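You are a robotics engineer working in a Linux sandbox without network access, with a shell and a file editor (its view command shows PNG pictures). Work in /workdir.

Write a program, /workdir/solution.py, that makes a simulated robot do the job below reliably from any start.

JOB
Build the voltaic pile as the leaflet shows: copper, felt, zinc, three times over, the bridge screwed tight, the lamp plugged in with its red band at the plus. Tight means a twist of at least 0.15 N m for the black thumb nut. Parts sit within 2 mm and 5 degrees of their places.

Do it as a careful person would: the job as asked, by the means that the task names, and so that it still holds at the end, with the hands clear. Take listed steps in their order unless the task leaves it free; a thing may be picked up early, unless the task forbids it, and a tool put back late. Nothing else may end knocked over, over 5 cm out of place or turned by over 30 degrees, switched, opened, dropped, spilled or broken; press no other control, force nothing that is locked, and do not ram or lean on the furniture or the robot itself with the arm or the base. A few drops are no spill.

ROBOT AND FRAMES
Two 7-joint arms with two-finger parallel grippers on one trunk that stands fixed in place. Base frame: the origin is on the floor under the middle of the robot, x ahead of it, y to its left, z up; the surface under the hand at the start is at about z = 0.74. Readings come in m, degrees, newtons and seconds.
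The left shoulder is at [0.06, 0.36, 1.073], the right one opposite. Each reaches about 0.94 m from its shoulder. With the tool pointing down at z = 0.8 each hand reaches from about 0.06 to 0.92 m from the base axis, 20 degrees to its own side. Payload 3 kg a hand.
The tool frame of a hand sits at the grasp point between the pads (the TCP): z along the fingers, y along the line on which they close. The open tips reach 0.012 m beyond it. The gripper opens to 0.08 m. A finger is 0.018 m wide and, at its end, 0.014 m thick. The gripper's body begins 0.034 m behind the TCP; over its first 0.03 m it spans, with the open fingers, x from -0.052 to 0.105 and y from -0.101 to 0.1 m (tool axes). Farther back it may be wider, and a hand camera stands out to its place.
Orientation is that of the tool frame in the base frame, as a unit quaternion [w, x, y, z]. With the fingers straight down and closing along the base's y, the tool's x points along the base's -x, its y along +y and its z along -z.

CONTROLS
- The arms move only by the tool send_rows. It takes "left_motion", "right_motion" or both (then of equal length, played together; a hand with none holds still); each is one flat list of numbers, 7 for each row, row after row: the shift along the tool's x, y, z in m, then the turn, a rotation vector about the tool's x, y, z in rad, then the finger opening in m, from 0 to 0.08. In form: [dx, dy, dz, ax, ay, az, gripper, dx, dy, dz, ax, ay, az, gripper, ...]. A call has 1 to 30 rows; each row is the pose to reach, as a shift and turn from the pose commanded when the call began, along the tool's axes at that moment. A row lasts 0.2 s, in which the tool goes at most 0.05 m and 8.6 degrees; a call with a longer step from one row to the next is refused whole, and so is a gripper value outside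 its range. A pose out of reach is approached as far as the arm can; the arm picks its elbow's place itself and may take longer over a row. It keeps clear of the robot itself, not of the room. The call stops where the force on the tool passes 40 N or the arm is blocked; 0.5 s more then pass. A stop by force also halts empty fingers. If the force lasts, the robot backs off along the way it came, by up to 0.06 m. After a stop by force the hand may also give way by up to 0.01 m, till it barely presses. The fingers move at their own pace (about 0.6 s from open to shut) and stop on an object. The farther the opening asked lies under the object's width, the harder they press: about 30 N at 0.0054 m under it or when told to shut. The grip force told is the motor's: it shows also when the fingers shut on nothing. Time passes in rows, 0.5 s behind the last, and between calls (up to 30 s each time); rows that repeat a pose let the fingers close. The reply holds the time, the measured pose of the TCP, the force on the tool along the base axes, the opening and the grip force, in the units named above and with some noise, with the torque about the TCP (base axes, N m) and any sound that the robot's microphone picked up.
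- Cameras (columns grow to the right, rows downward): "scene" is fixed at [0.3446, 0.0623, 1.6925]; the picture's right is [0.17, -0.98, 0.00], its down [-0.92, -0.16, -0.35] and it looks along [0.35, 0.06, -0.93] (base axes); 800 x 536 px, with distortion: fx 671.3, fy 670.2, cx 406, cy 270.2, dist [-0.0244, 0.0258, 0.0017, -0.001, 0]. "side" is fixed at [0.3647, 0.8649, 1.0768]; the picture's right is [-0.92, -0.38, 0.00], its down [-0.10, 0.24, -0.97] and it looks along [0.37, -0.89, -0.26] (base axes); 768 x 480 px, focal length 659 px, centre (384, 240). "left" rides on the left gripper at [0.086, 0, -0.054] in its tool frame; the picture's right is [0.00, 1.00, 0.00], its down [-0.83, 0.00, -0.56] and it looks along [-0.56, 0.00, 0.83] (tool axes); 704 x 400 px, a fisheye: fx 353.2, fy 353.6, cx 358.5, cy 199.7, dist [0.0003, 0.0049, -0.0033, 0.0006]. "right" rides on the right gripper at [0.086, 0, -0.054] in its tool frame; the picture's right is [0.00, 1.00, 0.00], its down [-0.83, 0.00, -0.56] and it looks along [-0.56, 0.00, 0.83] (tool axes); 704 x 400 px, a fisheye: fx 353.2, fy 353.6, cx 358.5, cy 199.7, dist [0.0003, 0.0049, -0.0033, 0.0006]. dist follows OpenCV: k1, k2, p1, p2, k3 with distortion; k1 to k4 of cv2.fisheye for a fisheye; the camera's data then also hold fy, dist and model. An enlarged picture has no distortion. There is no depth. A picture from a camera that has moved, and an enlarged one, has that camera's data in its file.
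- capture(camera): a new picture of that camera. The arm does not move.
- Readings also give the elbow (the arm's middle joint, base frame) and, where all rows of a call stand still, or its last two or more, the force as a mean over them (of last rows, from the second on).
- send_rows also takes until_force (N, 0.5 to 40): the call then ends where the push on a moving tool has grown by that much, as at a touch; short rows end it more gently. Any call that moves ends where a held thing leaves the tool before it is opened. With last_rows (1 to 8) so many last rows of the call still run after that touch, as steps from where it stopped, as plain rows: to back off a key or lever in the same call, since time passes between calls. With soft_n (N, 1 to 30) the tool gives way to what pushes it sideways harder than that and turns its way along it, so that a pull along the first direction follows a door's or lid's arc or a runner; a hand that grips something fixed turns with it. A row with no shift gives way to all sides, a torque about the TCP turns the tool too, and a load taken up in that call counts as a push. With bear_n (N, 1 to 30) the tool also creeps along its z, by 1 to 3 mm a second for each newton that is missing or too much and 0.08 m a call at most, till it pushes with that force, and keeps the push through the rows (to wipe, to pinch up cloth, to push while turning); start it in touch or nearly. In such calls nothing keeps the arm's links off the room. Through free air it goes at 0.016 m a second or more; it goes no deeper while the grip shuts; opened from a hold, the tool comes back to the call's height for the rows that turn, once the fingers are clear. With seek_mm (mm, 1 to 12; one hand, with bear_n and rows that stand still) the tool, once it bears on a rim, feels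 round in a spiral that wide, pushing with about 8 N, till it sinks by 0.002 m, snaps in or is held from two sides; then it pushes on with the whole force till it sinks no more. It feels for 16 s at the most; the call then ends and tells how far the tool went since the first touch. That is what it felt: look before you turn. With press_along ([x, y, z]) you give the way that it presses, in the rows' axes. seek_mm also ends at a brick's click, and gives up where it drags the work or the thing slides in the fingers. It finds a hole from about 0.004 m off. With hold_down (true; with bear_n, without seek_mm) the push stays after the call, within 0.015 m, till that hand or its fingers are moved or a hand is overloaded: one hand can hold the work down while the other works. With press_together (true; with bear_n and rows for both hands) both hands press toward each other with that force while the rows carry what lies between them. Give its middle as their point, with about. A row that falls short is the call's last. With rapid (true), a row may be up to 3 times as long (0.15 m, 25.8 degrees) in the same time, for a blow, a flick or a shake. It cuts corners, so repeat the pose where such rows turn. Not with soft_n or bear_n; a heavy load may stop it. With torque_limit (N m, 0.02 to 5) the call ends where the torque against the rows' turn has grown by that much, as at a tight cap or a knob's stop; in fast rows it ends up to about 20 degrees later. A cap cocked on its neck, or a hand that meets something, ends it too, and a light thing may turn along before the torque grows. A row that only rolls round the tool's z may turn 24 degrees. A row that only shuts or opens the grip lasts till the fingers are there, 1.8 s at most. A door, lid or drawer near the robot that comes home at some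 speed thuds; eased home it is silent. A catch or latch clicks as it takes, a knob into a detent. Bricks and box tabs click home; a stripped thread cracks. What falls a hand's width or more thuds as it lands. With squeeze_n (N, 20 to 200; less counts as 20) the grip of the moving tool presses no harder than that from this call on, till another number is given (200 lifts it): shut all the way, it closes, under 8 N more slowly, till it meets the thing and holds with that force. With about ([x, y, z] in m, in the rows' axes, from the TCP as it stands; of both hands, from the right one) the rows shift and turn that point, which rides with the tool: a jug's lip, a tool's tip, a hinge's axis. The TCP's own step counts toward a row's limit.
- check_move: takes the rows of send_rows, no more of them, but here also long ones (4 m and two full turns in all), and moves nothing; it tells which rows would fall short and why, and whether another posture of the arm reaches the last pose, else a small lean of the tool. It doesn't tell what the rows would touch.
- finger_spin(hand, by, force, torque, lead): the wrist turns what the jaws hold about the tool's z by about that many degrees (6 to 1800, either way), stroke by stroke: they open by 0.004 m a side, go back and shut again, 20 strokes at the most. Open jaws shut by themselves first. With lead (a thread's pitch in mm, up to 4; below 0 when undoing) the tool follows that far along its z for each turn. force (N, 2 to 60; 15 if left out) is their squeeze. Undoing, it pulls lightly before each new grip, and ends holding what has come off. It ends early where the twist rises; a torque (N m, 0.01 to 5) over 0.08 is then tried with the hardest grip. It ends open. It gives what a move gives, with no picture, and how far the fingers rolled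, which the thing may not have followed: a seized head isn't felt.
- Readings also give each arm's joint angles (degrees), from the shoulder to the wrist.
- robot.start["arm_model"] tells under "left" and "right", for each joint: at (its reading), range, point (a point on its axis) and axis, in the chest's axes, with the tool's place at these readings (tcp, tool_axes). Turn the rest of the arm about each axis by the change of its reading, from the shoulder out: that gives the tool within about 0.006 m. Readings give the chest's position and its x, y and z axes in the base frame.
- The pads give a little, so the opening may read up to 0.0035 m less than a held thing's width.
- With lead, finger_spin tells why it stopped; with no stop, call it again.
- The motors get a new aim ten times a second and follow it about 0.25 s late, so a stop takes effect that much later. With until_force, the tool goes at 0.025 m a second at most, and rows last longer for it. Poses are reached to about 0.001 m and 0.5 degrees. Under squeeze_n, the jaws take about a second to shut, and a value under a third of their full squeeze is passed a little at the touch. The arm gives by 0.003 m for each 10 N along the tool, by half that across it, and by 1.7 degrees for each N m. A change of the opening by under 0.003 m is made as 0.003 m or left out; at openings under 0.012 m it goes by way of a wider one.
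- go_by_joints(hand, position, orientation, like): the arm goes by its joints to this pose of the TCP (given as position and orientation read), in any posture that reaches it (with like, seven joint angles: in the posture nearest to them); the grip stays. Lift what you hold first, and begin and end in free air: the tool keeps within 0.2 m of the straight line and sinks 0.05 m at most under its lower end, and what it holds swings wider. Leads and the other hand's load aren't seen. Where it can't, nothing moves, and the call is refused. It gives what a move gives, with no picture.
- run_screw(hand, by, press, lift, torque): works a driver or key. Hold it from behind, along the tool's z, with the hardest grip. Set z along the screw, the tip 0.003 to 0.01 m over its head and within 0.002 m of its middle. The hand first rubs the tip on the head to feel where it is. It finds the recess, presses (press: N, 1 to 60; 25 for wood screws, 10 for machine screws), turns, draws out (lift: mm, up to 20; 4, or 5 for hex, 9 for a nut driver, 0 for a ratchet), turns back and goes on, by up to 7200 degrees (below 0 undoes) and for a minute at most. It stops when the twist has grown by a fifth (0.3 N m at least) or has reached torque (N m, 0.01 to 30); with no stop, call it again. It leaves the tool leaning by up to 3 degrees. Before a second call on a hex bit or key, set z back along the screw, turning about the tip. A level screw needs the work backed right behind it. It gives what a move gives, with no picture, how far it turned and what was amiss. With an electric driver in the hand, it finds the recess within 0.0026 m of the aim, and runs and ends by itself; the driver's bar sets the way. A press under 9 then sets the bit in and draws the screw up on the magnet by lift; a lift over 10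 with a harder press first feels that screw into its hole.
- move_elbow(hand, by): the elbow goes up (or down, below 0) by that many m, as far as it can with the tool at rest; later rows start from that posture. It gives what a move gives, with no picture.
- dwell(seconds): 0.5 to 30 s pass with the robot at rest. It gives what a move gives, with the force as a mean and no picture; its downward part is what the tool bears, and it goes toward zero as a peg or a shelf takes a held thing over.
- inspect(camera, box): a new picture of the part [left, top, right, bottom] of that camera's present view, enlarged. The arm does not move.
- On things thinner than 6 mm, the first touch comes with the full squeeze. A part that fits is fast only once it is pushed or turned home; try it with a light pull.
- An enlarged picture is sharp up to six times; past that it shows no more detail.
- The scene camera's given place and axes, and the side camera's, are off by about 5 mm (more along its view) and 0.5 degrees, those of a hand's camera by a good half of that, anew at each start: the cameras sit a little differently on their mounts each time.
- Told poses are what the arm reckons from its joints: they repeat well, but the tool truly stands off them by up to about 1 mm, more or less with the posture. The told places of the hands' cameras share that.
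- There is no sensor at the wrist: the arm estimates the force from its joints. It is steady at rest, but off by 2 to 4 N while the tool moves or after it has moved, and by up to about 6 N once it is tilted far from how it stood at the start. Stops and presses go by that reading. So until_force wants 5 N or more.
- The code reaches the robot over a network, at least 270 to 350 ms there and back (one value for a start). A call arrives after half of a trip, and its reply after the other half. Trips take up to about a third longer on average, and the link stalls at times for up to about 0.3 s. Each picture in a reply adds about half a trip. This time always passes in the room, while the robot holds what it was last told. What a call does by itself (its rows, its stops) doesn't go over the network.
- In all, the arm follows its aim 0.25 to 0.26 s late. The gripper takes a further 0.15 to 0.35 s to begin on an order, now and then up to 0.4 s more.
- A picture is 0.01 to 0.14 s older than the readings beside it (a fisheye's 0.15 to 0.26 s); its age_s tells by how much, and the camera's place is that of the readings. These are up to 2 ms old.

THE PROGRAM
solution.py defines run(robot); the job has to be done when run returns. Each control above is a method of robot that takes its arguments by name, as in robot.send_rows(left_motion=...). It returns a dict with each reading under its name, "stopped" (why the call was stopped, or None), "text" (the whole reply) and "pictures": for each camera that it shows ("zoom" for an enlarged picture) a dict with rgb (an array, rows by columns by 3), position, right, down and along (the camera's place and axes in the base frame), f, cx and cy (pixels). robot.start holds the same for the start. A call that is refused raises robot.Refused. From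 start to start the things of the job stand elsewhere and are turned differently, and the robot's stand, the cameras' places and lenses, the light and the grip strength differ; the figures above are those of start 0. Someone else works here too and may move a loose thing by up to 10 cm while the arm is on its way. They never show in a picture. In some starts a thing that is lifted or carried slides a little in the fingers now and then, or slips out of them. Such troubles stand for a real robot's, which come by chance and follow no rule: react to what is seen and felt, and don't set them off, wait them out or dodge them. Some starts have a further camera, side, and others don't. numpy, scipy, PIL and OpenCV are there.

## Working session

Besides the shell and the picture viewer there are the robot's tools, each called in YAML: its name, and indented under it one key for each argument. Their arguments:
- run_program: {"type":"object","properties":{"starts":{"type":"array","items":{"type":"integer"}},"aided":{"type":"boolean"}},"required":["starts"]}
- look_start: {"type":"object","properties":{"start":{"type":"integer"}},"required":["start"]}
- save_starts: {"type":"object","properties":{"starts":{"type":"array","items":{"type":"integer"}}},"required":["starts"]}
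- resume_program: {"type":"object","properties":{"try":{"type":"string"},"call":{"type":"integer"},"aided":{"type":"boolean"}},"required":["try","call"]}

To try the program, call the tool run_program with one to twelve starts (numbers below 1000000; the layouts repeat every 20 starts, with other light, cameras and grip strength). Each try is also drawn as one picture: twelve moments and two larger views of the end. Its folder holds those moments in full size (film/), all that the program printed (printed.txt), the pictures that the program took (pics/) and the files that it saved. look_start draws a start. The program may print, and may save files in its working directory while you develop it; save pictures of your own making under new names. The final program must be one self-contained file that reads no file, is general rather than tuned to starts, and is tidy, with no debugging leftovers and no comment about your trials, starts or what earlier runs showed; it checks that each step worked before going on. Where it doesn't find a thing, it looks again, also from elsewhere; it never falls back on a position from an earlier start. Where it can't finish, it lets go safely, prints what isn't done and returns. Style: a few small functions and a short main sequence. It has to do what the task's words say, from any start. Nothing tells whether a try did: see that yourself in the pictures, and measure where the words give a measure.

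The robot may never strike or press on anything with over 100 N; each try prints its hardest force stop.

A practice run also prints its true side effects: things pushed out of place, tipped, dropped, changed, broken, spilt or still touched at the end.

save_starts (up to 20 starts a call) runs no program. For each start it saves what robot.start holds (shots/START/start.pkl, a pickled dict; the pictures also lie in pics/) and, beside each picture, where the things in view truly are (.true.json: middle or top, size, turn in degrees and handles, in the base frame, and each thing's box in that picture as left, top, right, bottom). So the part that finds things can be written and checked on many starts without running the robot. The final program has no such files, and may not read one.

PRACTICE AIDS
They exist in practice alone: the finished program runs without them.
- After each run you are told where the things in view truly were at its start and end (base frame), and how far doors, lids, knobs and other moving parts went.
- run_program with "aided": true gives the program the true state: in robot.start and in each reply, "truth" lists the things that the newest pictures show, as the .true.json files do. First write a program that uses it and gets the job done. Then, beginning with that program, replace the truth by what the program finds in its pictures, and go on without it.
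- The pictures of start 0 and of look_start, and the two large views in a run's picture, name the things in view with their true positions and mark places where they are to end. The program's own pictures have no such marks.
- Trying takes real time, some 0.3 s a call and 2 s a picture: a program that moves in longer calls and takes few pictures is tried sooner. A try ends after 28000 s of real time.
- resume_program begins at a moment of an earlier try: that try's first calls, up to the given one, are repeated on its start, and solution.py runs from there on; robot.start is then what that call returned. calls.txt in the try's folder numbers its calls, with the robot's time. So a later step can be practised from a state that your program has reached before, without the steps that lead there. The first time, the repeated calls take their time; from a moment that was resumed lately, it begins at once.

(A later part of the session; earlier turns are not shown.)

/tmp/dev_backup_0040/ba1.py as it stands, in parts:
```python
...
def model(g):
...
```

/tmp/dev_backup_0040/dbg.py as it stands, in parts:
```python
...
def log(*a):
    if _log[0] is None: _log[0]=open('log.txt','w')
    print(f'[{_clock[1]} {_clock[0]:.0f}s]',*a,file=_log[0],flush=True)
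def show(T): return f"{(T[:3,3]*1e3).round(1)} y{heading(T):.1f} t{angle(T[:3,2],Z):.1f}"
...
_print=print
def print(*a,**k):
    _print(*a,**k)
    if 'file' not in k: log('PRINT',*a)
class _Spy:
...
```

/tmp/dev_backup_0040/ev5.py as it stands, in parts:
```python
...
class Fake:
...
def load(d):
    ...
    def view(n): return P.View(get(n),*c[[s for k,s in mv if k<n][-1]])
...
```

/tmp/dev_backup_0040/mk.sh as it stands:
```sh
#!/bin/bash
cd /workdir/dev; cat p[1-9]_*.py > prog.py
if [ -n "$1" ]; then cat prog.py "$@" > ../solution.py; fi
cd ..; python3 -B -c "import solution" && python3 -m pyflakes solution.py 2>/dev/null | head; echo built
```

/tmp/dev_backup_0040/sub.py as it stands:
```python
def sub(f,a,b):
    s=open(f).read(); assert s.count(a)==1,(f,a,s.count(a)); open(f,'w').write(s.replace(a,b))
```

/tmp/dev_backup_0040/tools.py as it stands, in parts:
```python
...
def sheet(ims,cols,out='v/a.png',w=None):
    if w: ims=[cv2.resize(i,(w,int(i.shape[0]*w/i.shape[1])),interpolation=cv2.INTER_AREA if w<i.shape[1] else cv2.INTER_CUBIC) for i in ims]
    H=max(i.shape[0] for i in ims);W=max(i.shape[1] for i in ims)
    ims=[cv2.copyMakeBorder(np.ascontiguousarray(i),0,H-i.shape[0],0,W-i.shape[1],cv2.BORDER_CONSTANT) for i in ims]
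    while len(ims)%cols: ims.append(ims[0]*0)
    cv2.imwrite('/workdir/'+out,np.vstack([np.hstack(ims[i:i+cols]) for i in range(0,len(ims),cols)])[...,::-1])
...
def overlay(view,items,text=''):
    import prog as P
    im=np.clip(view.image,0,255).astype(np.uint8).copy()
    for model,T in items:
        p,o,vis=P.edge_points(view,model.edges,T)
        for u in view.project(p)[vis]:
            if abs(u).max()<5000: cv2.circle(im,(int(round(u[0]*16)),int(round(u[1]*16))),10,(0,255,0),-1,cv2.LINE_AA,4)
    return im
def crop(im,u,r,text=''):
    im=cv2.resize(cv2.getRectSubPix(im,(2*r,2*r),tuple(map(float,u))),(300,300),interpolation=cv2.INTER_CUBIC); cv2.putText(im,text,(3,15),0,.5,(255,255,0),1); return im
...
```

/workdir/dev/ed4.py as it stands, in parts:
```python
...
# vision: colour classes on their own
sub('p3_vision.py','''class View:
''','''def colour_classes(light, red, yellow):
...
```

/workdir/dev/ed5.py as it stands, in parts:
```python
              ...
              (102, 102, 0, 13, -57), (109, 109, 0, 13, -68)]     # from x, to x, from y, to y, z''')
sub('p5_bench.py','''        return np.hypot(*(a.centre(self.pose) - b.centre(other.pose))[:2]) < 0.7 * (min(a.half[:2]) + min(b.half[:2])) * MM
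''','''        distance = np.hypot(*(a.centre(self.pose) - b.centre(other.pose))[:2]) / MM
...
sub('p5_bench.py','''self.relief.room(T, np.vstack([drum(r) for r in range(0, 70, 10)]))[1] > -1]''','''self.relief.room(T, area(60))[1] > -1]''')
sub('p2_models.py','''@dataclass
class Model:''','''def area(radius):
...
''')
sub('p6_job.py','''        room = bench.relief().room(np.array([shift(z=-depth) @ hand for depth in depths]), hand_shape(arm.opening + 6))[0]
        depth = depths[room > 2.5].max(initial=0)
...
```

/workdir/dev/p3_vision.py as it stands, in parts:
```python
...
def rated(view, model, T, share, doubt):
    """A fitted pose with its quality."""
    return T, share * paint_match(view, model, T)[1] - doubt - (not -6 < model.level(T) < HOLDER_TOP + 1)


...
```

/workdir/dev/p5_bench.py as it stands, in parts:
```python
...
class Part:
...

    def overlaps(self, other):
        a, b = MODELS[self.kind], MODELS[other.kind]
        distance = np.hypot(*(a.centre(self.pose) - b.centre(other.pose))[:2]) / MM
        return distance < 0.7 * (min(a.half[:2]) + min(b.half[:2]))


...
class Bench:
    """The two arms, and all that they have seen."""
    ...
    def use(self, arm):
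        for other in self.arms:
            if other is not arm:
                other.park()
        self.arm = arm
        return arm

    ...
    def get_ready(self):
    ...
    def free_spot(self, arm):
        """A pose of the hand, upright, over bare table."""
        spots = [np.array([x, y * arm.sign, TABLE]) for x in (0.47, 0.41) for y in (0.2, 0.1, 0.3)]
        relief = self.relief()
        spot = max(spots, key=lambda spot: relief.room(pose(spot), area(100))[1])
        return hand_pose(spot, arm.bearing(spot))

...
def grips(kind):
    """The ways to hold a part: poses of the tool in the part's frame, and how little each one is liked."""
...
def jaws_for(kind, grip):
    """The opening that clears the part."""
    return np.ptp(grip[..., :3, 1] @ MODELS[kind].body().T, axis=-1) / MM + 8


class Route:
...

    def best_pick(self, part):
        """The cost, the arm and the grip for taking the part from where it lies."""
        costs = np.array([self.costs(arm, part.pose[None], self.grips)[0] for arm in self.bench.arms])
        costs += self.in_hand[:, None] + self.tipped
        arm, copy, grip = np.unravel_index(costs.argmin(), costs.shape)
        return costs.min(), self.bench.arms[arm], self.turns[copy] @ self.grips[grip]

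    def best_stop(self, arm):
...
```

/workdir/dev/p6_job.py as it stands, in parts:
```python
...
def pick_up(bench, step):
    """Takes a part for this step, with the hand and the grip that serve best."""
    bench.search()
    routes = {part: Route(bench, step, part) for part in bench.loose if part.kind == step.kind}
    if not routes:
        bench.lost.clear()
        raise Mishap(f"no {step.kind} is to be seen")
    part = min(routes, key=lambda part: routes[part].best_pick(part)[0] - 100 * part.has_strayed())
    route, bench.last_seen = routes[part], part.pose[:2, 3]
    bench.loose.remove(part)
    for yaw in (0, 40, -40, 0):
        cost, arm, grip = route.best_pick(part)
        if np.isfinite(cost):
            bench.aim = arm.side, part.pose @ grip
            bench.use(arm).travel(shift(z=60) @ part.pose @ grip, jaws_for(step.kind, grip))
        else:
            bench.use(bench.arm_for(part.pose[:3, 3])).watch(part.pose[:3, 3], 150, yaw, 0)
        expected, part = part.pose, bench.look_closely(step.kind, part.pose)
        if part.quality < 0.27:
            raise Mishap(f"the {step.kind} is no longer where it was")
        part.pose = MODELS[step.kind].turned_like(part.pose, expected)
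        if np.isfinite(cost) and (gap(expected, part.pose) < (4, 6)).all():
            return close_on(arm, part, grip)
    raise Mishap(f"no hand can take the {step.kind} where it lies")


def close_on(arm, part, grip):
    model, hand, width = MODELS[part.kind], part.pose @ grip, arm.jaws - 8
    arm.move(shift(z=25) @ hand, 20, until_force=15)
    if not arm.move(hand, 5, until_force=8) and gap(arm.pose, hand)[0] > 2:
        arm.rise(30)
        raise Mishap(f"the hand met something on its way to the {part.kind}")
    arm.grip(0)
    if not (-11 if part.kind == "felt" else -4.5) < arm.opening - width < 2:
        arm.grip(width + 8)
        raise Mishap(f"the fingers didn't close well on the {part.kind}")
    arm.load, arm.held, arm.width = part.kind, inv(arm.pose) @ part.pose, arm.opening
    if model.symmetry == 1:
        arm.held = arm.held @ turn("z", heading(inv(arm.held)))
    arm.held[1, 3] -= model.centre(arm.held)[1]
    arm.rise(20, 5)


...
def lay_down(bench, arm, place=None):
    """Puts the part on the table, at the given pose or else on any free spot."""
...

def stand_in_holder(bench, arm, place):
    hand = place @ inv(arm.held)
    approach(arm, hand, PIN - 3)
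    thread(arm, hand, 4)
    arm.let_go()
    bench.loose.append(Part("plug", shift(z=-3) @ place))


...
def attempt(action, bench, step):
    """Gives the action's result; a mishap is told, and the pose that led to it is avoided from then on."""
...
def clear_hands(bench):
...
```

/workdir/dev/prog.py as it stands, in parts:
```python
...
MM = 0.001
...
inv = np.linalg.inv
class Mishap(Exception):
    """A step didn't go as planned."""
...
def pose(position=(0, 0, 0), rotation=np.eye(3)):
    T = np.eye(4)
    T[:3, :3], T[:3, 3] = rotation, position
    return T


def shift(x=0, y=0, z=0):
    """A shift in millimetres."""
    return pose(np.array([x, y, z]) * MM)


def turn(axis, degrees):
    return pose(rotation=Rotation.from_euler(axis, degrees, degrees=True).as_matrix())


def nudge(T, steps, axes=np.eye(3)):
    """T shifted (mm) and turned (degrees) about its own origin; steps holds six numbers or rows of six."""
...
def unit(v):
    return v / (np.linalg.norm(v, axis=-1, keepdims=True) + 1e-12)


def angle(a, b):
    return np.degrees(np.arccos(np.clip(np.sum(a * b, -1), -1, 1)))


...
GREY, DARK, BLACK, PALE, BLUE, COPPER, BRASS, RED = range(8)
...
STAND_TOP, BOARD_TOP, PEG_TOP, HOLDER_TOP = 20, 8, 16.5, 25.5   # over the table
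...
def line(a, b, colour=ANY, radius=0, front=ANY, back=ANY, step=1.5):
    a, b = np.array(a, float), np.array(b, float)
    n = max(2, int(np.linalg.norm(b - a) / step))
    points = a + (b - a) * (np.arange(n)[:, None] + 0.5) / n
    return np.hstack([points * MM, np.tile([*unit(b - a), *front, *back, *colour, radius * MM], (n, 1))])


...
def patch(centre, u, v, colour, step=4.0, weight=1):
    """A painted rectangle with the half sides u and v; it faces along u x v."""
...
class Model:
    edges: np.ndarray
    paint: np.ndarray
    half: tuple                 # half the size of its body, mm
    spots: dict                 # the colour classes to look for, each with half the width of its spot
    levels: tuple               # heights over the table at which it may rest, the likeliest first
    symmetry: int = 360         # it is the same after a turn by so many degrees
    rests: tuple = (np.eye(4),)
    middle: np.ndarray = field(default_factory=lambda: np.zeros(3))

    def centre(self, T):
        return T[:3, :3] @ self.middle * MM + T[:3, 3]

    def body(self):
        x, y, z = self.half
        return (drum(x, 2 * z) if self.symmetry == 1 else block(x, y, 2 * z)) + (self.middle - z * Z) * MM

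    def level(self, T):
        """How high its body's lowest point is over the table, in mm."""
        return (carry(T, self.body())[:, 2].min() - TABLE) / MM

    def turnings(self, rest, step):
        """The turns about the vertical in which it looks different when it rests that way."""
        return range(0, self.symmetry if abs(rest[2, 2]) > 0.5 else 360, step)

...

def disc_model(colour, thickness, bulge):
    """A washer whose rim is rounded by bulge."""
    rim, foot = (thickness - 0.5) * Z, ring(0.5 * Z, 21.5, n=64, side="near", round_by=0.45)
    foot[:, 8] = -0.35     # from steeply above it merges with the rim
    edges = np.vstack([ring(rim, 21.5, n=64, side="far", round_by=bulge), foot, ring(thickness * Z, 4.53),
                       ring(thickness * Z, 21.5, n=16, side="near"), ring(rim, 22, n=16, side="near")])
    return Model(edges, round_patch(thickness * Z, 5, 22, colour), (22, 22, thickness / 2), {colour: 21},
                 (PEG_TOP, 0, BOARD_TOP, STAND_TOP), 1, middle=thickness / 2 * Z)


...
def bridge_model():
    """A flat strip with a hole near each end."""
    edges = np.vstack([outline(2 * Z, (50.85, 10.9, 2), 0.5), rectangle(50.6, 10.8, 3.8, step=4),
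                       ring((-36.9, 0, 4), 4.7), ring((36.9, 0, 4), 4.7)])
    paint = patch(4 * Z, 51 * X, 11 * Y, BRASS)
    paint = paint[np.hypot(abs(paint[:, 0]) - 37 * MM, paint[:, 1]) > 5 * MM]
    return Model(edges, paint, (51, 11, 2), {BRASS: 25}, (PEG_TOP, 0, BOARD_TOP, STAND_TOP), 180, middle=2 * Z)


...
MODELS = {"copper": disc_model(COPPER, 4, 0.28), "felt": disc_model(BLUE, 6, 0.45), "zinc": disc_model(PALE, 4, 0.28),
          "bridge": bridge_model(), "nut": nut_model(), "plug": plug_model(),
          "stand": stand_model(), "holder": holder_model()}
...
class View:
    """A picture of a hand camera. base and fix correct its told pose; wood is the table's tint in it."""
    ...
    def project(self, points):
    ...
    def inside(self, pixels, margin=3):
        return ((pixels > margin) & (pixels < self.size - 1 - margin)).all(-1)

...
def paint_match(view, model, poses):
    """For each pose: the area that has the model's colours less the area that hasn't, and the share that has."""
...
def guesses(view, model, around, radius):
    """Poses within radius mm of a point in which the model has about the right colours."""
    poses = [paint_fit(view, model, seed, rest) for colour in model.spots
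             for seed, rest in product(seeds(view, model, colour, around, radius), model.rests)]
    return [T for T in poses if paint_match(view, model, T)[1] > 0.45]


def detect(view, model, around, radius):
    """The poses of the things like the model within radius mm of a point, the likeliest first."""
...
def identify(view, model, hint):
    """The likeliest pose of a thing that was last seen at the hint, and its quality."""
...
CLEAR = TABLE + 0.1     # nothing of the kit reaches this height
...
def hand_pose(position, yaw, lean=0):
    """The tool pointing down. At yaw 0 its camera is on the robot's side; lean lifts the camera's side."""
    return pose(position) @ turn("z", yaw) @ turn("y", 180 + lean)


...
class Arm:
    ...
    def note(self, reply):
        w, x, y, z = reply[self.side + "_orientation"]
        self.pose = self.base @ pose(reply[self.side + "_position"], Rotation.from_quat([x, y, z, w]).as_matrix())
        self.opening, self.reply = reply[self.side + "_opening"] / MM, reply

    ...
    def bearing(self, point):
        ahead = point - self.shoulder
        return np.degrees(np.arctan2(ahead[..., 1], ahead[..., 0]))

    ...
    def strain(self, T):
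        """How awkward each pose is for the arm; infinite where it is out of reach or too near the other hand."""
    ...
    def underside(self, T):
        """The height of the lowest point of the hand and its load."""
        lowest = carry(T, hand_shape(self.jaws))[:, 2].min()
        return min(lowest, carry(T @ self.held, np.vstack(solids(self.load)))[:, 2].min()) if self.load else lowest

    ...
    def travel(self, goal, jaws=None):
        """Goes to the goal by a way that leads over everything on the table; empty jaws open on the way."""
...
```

View /workdir/v/a.png

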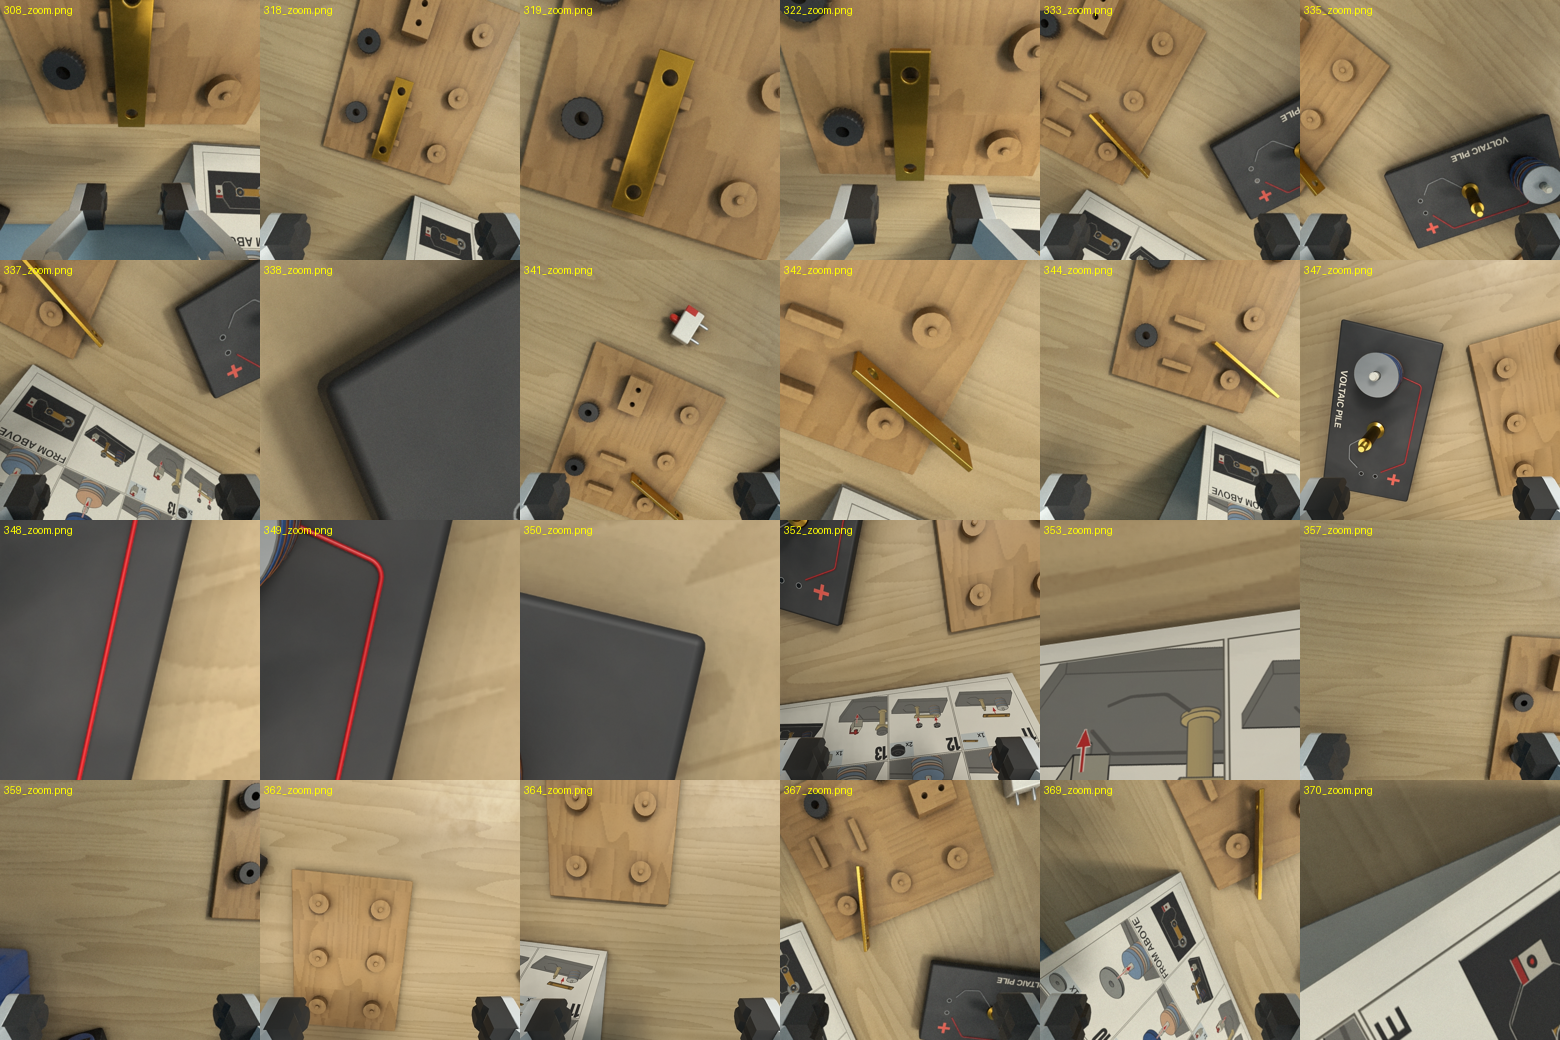

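```bash
cd /workdir/dev; cat ../runs/056_start181/pics/342_zoom.json | cut -c1-600; echo; cat ev5.py | cut -c1-220 | head -30; nproc; free -g | head -2; df -h /workdir | tail -1; python3 - <<'E'
import json,glob
t=json.load(open(glob.glob('/workdir/shots/1/pics/*scene.true.json')[0]))['things']
print([x for x in t if 'bridge' in x['name']])
E
```

```text
{"position": [0.5163, -0.1524, 1.0185], "right": [-0.419, 0.908, 0.0024], "down": [0.8803, 0.4056, 0.246], "along": [0.2224, 0.1052, -0.9693], "f": 1261.6, "cx": 319.7, "cy": -119.1, "age_s": 0.213}

# offline detection on the pictures of whole runs (survey and pick views)
import sys,time,collections,os,re
from tools import *
import prog as P
from prog import np
np.set_printoptions(suppress=True,precision=2,linewidth=200)
KN={'copper':'copper disc','felt':'felt disc','zinc':'zinc disc','bridge':'brass bridge','nut':'black thumb nut','plug':'lamp plug'}
class Fake:
    def __init__(s,ps,wood,sign): s.ps=iter(ps); s.fix=np.eye(4); s.base=np.eye(4); s.sign=sign; s.wood=wood; s.reply=None
    def watch(s,*a): pass
    def note(s,*a): pass
    def look(s,*a): return P.View(next(s.ps),s.base,s.fix,s.wood)
def load(d):
    L=open(d+'/log.txt').read()
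    fs=sorted([f for f in glob.glob(d+'/pics/*.png') if not f.split('/')[-1].startswith('000')],key=lambda f:int(f.split('/')[-1].split('_')[0]))
    cs=[int(l.split()[0]) for l in open(d+'/calls.txt') if l.split()[-1] in('capture','inspect')]
    if len(fs)!=len(cs): print('COUNT',d,len(fs),len(cs))
    ps=dict(zip(cs,fs))
    def get(n):
        p=json.load(open(ps[n][:-4]+'.json')); p['rgb']=cv2.imread(ps[n])[...,::-1]; return p
    f=d+'/cal2.pkl'
    if os.path.exists(f): c=pickle.load(open(f,'rb'))
    else:
        c={}
        for (n,xyz,yaw),side in zip(re.findall(r'\[(\d+) \d+s\]\s+fit find_stand stand \[(.*?)\] y(\S+)',L),('left','right')):
            wood=P.View(get(min(k for k in ps if side in ps[k].split('/')[-1]))).wood
            a=Fake([get(k) for k in sorted(ps) if k>int(n)][:5] if 0 else [get(k) for k in [k for k in sorted(ps) if k>int(n)][:5]],wood,1)
            P.calibrate(a,P.pose(np.array(xyz.split(),float)/1e3)@P.turn('z',float(yaw))); c[side]=(a.base,a.fix,wood)
        pickle.dump(c,open(f,'wb'))
    mv=[(int(n),'left' if s=='L' else 'right') for n,s in re.findall(r'\[(\d+) \d+s\] ([LR]) ',L)]
2
               total        used        free      shared  buff/cache   available
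Mem:               3           0           3           0           0           3
/dev/vda        252G   15G   67G  18% /
[{'name': 'brass bridge', 'centre': [0.686, -0.142, 0.759], 'size': [0.102, 0.022, 0.004], 'yaw': 1.0, 'tilt': 0, 'foot_top_z': [0.757, 0.761], 'box': [251, 131, 311, 160]}]
```

```bash
cd /workdir/dev; mkdir -p old/v0250; cp p[1-6]_*.py old/v0250/; cat > e22.py <<'E'
from sub import sub
sub('p2_models.py','''    middle: np.ndarray = field(default_factory=lambda: np.zeros(3))
''','''    middle: np.ndarray = field(default_factory=lambda: np.zeros(3))
    props: tuple = ()           # poses in which it may end up after a fall, besides its rests
''')
sub('p2_models.py','abs(rest[2, 2]) > 0.5 else 360','abs(rest[2, 2]) > 0.9 else 360')
sub('p2_models.py','''def disc_model(colour''','''def propped(half_width, *degrees):
    """Poses of a flat thing that is raised on one edge."""
    return tuple(shift(z=half_width * abs(np.sin(np.radians(a)))) @ turn("x", a) for a in degrees)


def disc_model(colour''')
sub('p2_models.py','''1, middle=thickness / 2 * Z)''','''1, middle=thickness / 2 * Z, props=propped(22, 55))''')
sub('p2_models.py','''    paint = patch(4 * Z, 51 * X, 11 * Y, BRASS)
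''','''    paint = np.vstack([patch(4 * Z, 51 * X, 11 * Y, BRASS)]
                      + [patch(11 * side * Y + 2 * Z, 2 * side * Z, 51 * X, BRASS) for side in (1, -1)])
''')
sub('p2_models.py','''STAND_TOP), 180, middle=2 * Z)''','''STAND_TOP), 180, middle=2 * Z,
                 props=propped(11, 50, 90))''')
sub('p3_vision.py','radius), model.rests)]','radius), model.rests + model.props)]')
E
python3 e22.py; ./mk.sh; cat > ev11.py <<'E'
import sys,time
from tools import *
import prog as P
from prog import np
np.set_printoptions(suppress=True,precision=1,linewidth=200)
d='/workdir/runs/056_start181/pics/'
def get(f):
    p=json.load(open(f[:-4]+'.json')); p['rgb']=cv2.imread(f)[...,::-1]; return p
wood=P.View(get(d+'027_right.png')).wood
c=np.array([.689,-.062,.759]); M=P.MODELS['bridge']; ims=[]
num=lambda f:int(f.split('/')[-1].split('_')[0])
for f in sorted(glob.glob(d+'*.png'),key=num):
    if not 330<num(f)<470: continue
    v=P.View(get(f),wood=wood)
    if not v.inside(v.project(c),30): continue
    t=time.time(); g=P.guesses(v,M,c,100); r=P.detect(v,M,c,100)
    s=f'{num(f)} g{len(g)} '
    for T in r[:1]:
        T2,q=P.identify(v,M,T); s+=f'{M.centre(T2)*1e3} y{np.degrees(np.arctan2(T2[1,0],T2[0,0]))%180:.0f} t{P.angle(T2[:3,2],P.Z):.0f} q{q:.2f} p{P.paint_match(v,M,T2)[1]:.2f}'
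    print(s,f'{time.time()-t:.1f}s'); ims.append(crop(overlay(v,[(M,T2)] if r else []),v.project(c),int(v.focal[0]*.07/np.linalg.norm(v.pose[:3,3]-c)),s[:4]))
sheet(ims[:15],5)
E
python3 ev11.py
```

```text
built
333 g3 [688.5 -62.4 759. ] y71 t90 q0.73 p0.90 1.8s
337 g2 [691.7 -63.2 752.9] y70 t74 q0.75 p1.00 1.6s
341 g3 [689.1 -61.6 759. ] y71 t90 q0.80 p0.94 1.3s
342 g3 [689.2 -61.4 759. ] y71 t90 q0.82 p1.00 2.0s
344 g0  0.0s
367 g2 [693.4 -61.3 755.1] y70 t77 q0.68 p1.00 2.0s
369 g0  0.0s
389 g0  0.0s
427 g3 [688.4 -62.5 759. ] y71 t90 q0.73 p0.89 2.0s
432 g2 [691.9 -63.1 752.4] y70 t74 q0.77 p0.99 1.8s
436 g3 [689.1 -61.7 759. ] y71 t90 q0.83 p0.95 1.5s
437 g3 [689.2 -61.8 759. ] y71 t90 q0.84 p1.00 2.0s
439 g0  0.0s
462 g2 [689.7 -61.6 769.3] y67 t77 q0.62 p0.99 1.8s
465 g0  0.0s
```

View /workdir/v/a.png

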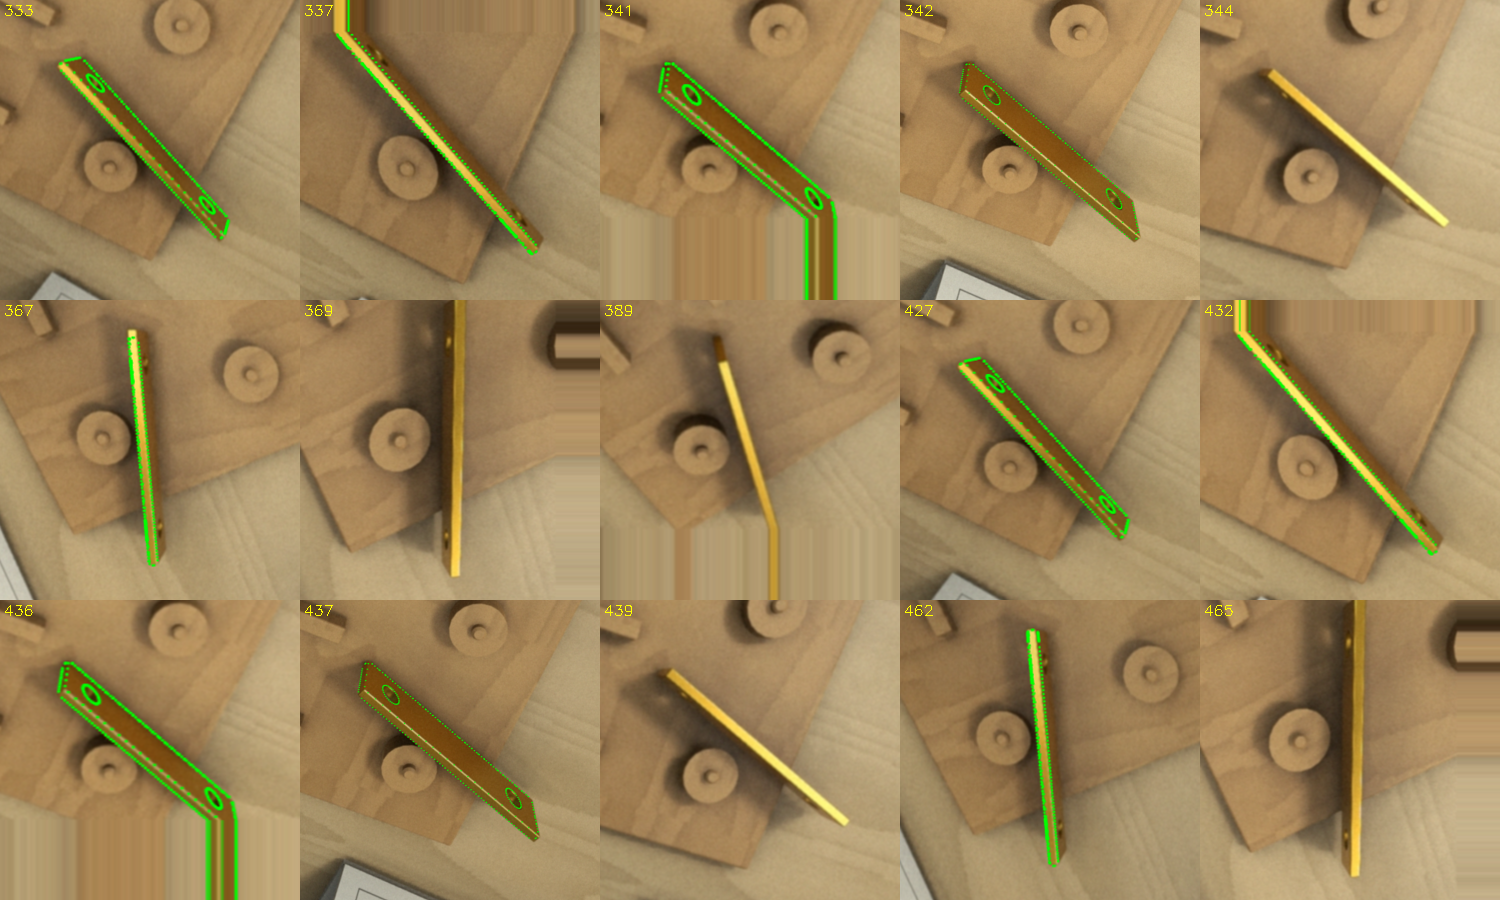

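```bash
cd /workdir/dev; cat > e23.py <<'E'
from sub import sub
sub('p3_vision.py','''    """A fitted pose with its quality."""
    return T, share * paint_match(view, model, T)[1] - doubt - (not -6 < model.level(T) < HOLDER_TOP + 1)
''','''    """A fitted pose with its quality. Seen edge on, a flat thing would fit any line."""
    edge_on = bool(model.props) and angle(T[:3, 2], unit(view.pose[:3, 3] - T[:3, 3])) > 78
    return T, share * paint_match(view, model, T)[1] - doubt - (edge_on or not -6 < model.level(T) < HOLDER_TOP + 1)
''')
sub('p5_bench.py','''    def overlaps(self, other):''','''    def is_propped(self):
        return bool(MODELS[self.kind].props) and angle(self.pose[:3, 2], Z) > 22

    def overlaps(self, other):''')
sub('p5_bench.py','''    def best_pick(self, part):
        """The cost, the arm and the grip for taking the part from where it lies."""
        costs = np.array([self.costs(arm, part.pose[None], self.grips)[0] for arm in self.bench.arms])
        costs += self.in_hand[:, None] + self.tipped
        arm, copy, grip = np.unravel_index(costs.argmin(), costs.shape)
        return costs.min(), self.bench.arms[arm], self.turns[copy] @ self.grips[grip]
''','''    def best_grip(self, T, grips, extras):
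        """The cost, the arm and the grip for taking the part at that pose; extras are each arm's further costs."""
        costs = np.array([self.costs(arm, T[None], grips)[0] for arm in self.bench.arms]) + extras + self.tipped
        arm, copy, grip = np.unravel_index(costs.argmin(), costs.shape)
        return costs.min(), self.bench.arms[arm], self.turns[copy] @ grips[grip]

    def best_pick(self, part):
        return self.best_grip(part.pose, self.grips, self.in_hand[:, None])
''')
sub('p6_job.py','''    bench.loose.remove(part)
    for yaw''','''    bench.loose.remove(part)
    if part.is_propped() and np.isinf(route.best_pick(part)[0]):
        return lay_flat(bench, route, part)
    for yaw''')
sub('p6_job.py','''part.pose @ grip, arm.jaws - 8''','''part.pose @ grip, jaws_for(part.kind, grip) - 8''')
sub('p6_job.py','''def stand_in_holder(''','''def lay_flat(bench, route, part):
    """Pinches a propped part by its faces, as if it stood upright, and sets it down aslant so that it falls over."""
    model, normal = MODELS[part.kind], part.pose[:3, 2]
    length, width, _ = model.half
    upright = nudge(part.pose @ shift(*model.middle), [0, 0, 0, *unit(np.cross(Z, normal)) * (90 - angle(normal, Z))])
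    upright = upright @ shift(*-model.middle)
    ways = list(product((0, 0.5, -0.5, 1, -1), (90, -90), (0, 20, -20), (8, 12)))
    pinches = np.array([shift(along * (length - width), 0, model.middle[2]) @ turn("x", roll) @ turn("y", 180 + lean)
                        @ shift(z=bite - width - 12) for along, roll, lean, bite in ways])
    cost, arm, grip = route.best_grip(upright, pinches, np.array([abs(along) - bite / 8 for along, *_, bite in ways]))
    if np.isinf(cost):
        raise Mishap(f"no hand can take the {part.kind} where it stands")
    bench.aim = arm.side, upright @ grip
    bench.use(arm).travel(shift(z=60) @ upright @ grip, 16 + 2 * width * normal[2])
    close_on(arm, Part(part.kind, upright), grip)
    lay_down(bench, arm, bench.free_spot(arm) @ turn("x", 20) @ arm.held)
    bench.last_seen = bench.loose.pop().pose[:2, 3]


def stand_in_holder(''')
E
python3 e23.py; cat > loop.py <<'E'

# ==== drop loop (practice harness): drops parts on their way to the stand, again and again
PLAN=[('bridge',22),('zinc',8),('felt',6),('copper',6)]
def _true(b,kind,near):
    r=b.arms[0].robot.capture(camera='scene'); r2=b.arms[0].robot.capture(camera=b.arm.side); out=[]
    for t in (r.get('truth') or [],r2.get('truth') or []):
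        if isinstance(t,dict): t=t.get('things',t)
        out+=[x for x in t if kind in x['name'] and 'board' not in x['name']]
    x=min(out,key=lambda x:np.hypot(*np.subtract(x['centre'][:2],near)),default=None)
    return x and (x['centre'],x.get('yaw'),x.get('tilt'),x.get('foot_top_z'))
def run(robot):
    robot=_Spy(robot); b=Bench(robot); b.get_ready(); rng=np.random.default_rng(int(abs(b.stand[0,3])*1e7))
    for kind,N in PLAN:
        step=next(s for s in b.todo if s.kind==kind); home=None; b.failed=[]; first=True
        for n in range(N+1):
            b.failed=[]; tries=0; c0=_clock[1]
            while not b.arm.load and tries<6: attempt(pick_up,b,step); tries+=1
            arm=b.arm; log('RESULT',kind,n,'ok' if arm.load else 'FAIL','tries',tries,'calls',_clock[1]-c0)
            if not arm.load:
                _print('FAIL',kind,n,_true(b,kind,b.last_seen)); b.todo=[s for s in b.todo if s.kind!=kind]; b.loose=[p for p in b.loose if p.kind!=kind]; break
            if home is None: home=(arm.pose@arm.held)[:3,3].copy(); h0=arm.pose.copy()
            try:
                if n==N: lay_down(b,arm); break
                seat=(b.stand@step.pose)[:3,3]
                for _ in range(200):
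                    s=rng.uniform(-.1,.8); p=home+(seat-home)*s+rng.normal(size=3)*.012
                    goal=hand_pose(p,arm.bearing(p)+rng.uniform(-100,100),rng.choice([0,0,10,-10,20,-20,30]))
                    goal[2,3]+=CLEAR-arm.underside(goal)-rng.choice([0,0,.04])*(s<.4)
                    if arm.strain(goal)<3: break
                arm.travel(goal); v=unit((seat-home)*[1,1,0])*rng.choice([0,15,30]); start=arm.pose
                poses=[shift(*v*k)@start for k in (.5,1,1.5)]; steps=inv(start)@np.array(poses)
                rows=np.column_stack([steps[:,:3,3],Rotation.from_matrix(steps[:,:3,:3]).as_rotvec(),np.full(3,(arm.opening+rng.uniform(4,9)+8*(kind=='felt'))*MM)])
                arm.note(robot.send_rows(**{arm.side+'_motion':rows.ravel().tolist()})); arm.note(robot.dwell(seconds=2.5))
                arm.load=None; arm.grip(arm.width+14+8*(kind=='felt')); b.last_seen=arm.pose[:2,3]
                log('DROP',kind,n,show(arm.pose),'TRUTH',_true(b,kind,b.last_seen))
            except Mishap as m:
                log('PRINT harness',m); b.last_seen=arm.pose[:2,3]
    clear_hands(b)
E
./mk.sh dbg.py loop.py; python3 ev11.py
```

```text
built
333 g3 [688.5 -62.4 759. ] y71 t90 q0.73 p0.90 2.1s
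337 g2  0.6s
341 g3 [689.1 -61.6 759. ] y71 t90 q0.80 p0.94 1.5s
342 g3 [689.2 -61.4 759. ] y71 t90 q0.82 p1.00 2.1s
344 g0  0.0s
367 g2  0.6s
369 g0  0.0s
389 g0  0.0s
427 g3 [688.4 -62.5 759. ] y71 t90 q0.73 p0.89 2.1s
432 g2  0.7s
436 g3 [689.1 -61.7 759. ] y71 t90 q0.83 p0.95 1.6s
437 g3 [689.2 -61.8 759. ] y71 t90 q0.84 p1.00 2.0s
439 g0  0.0s
462 g2  0.6s
465 g0  0.0s
```

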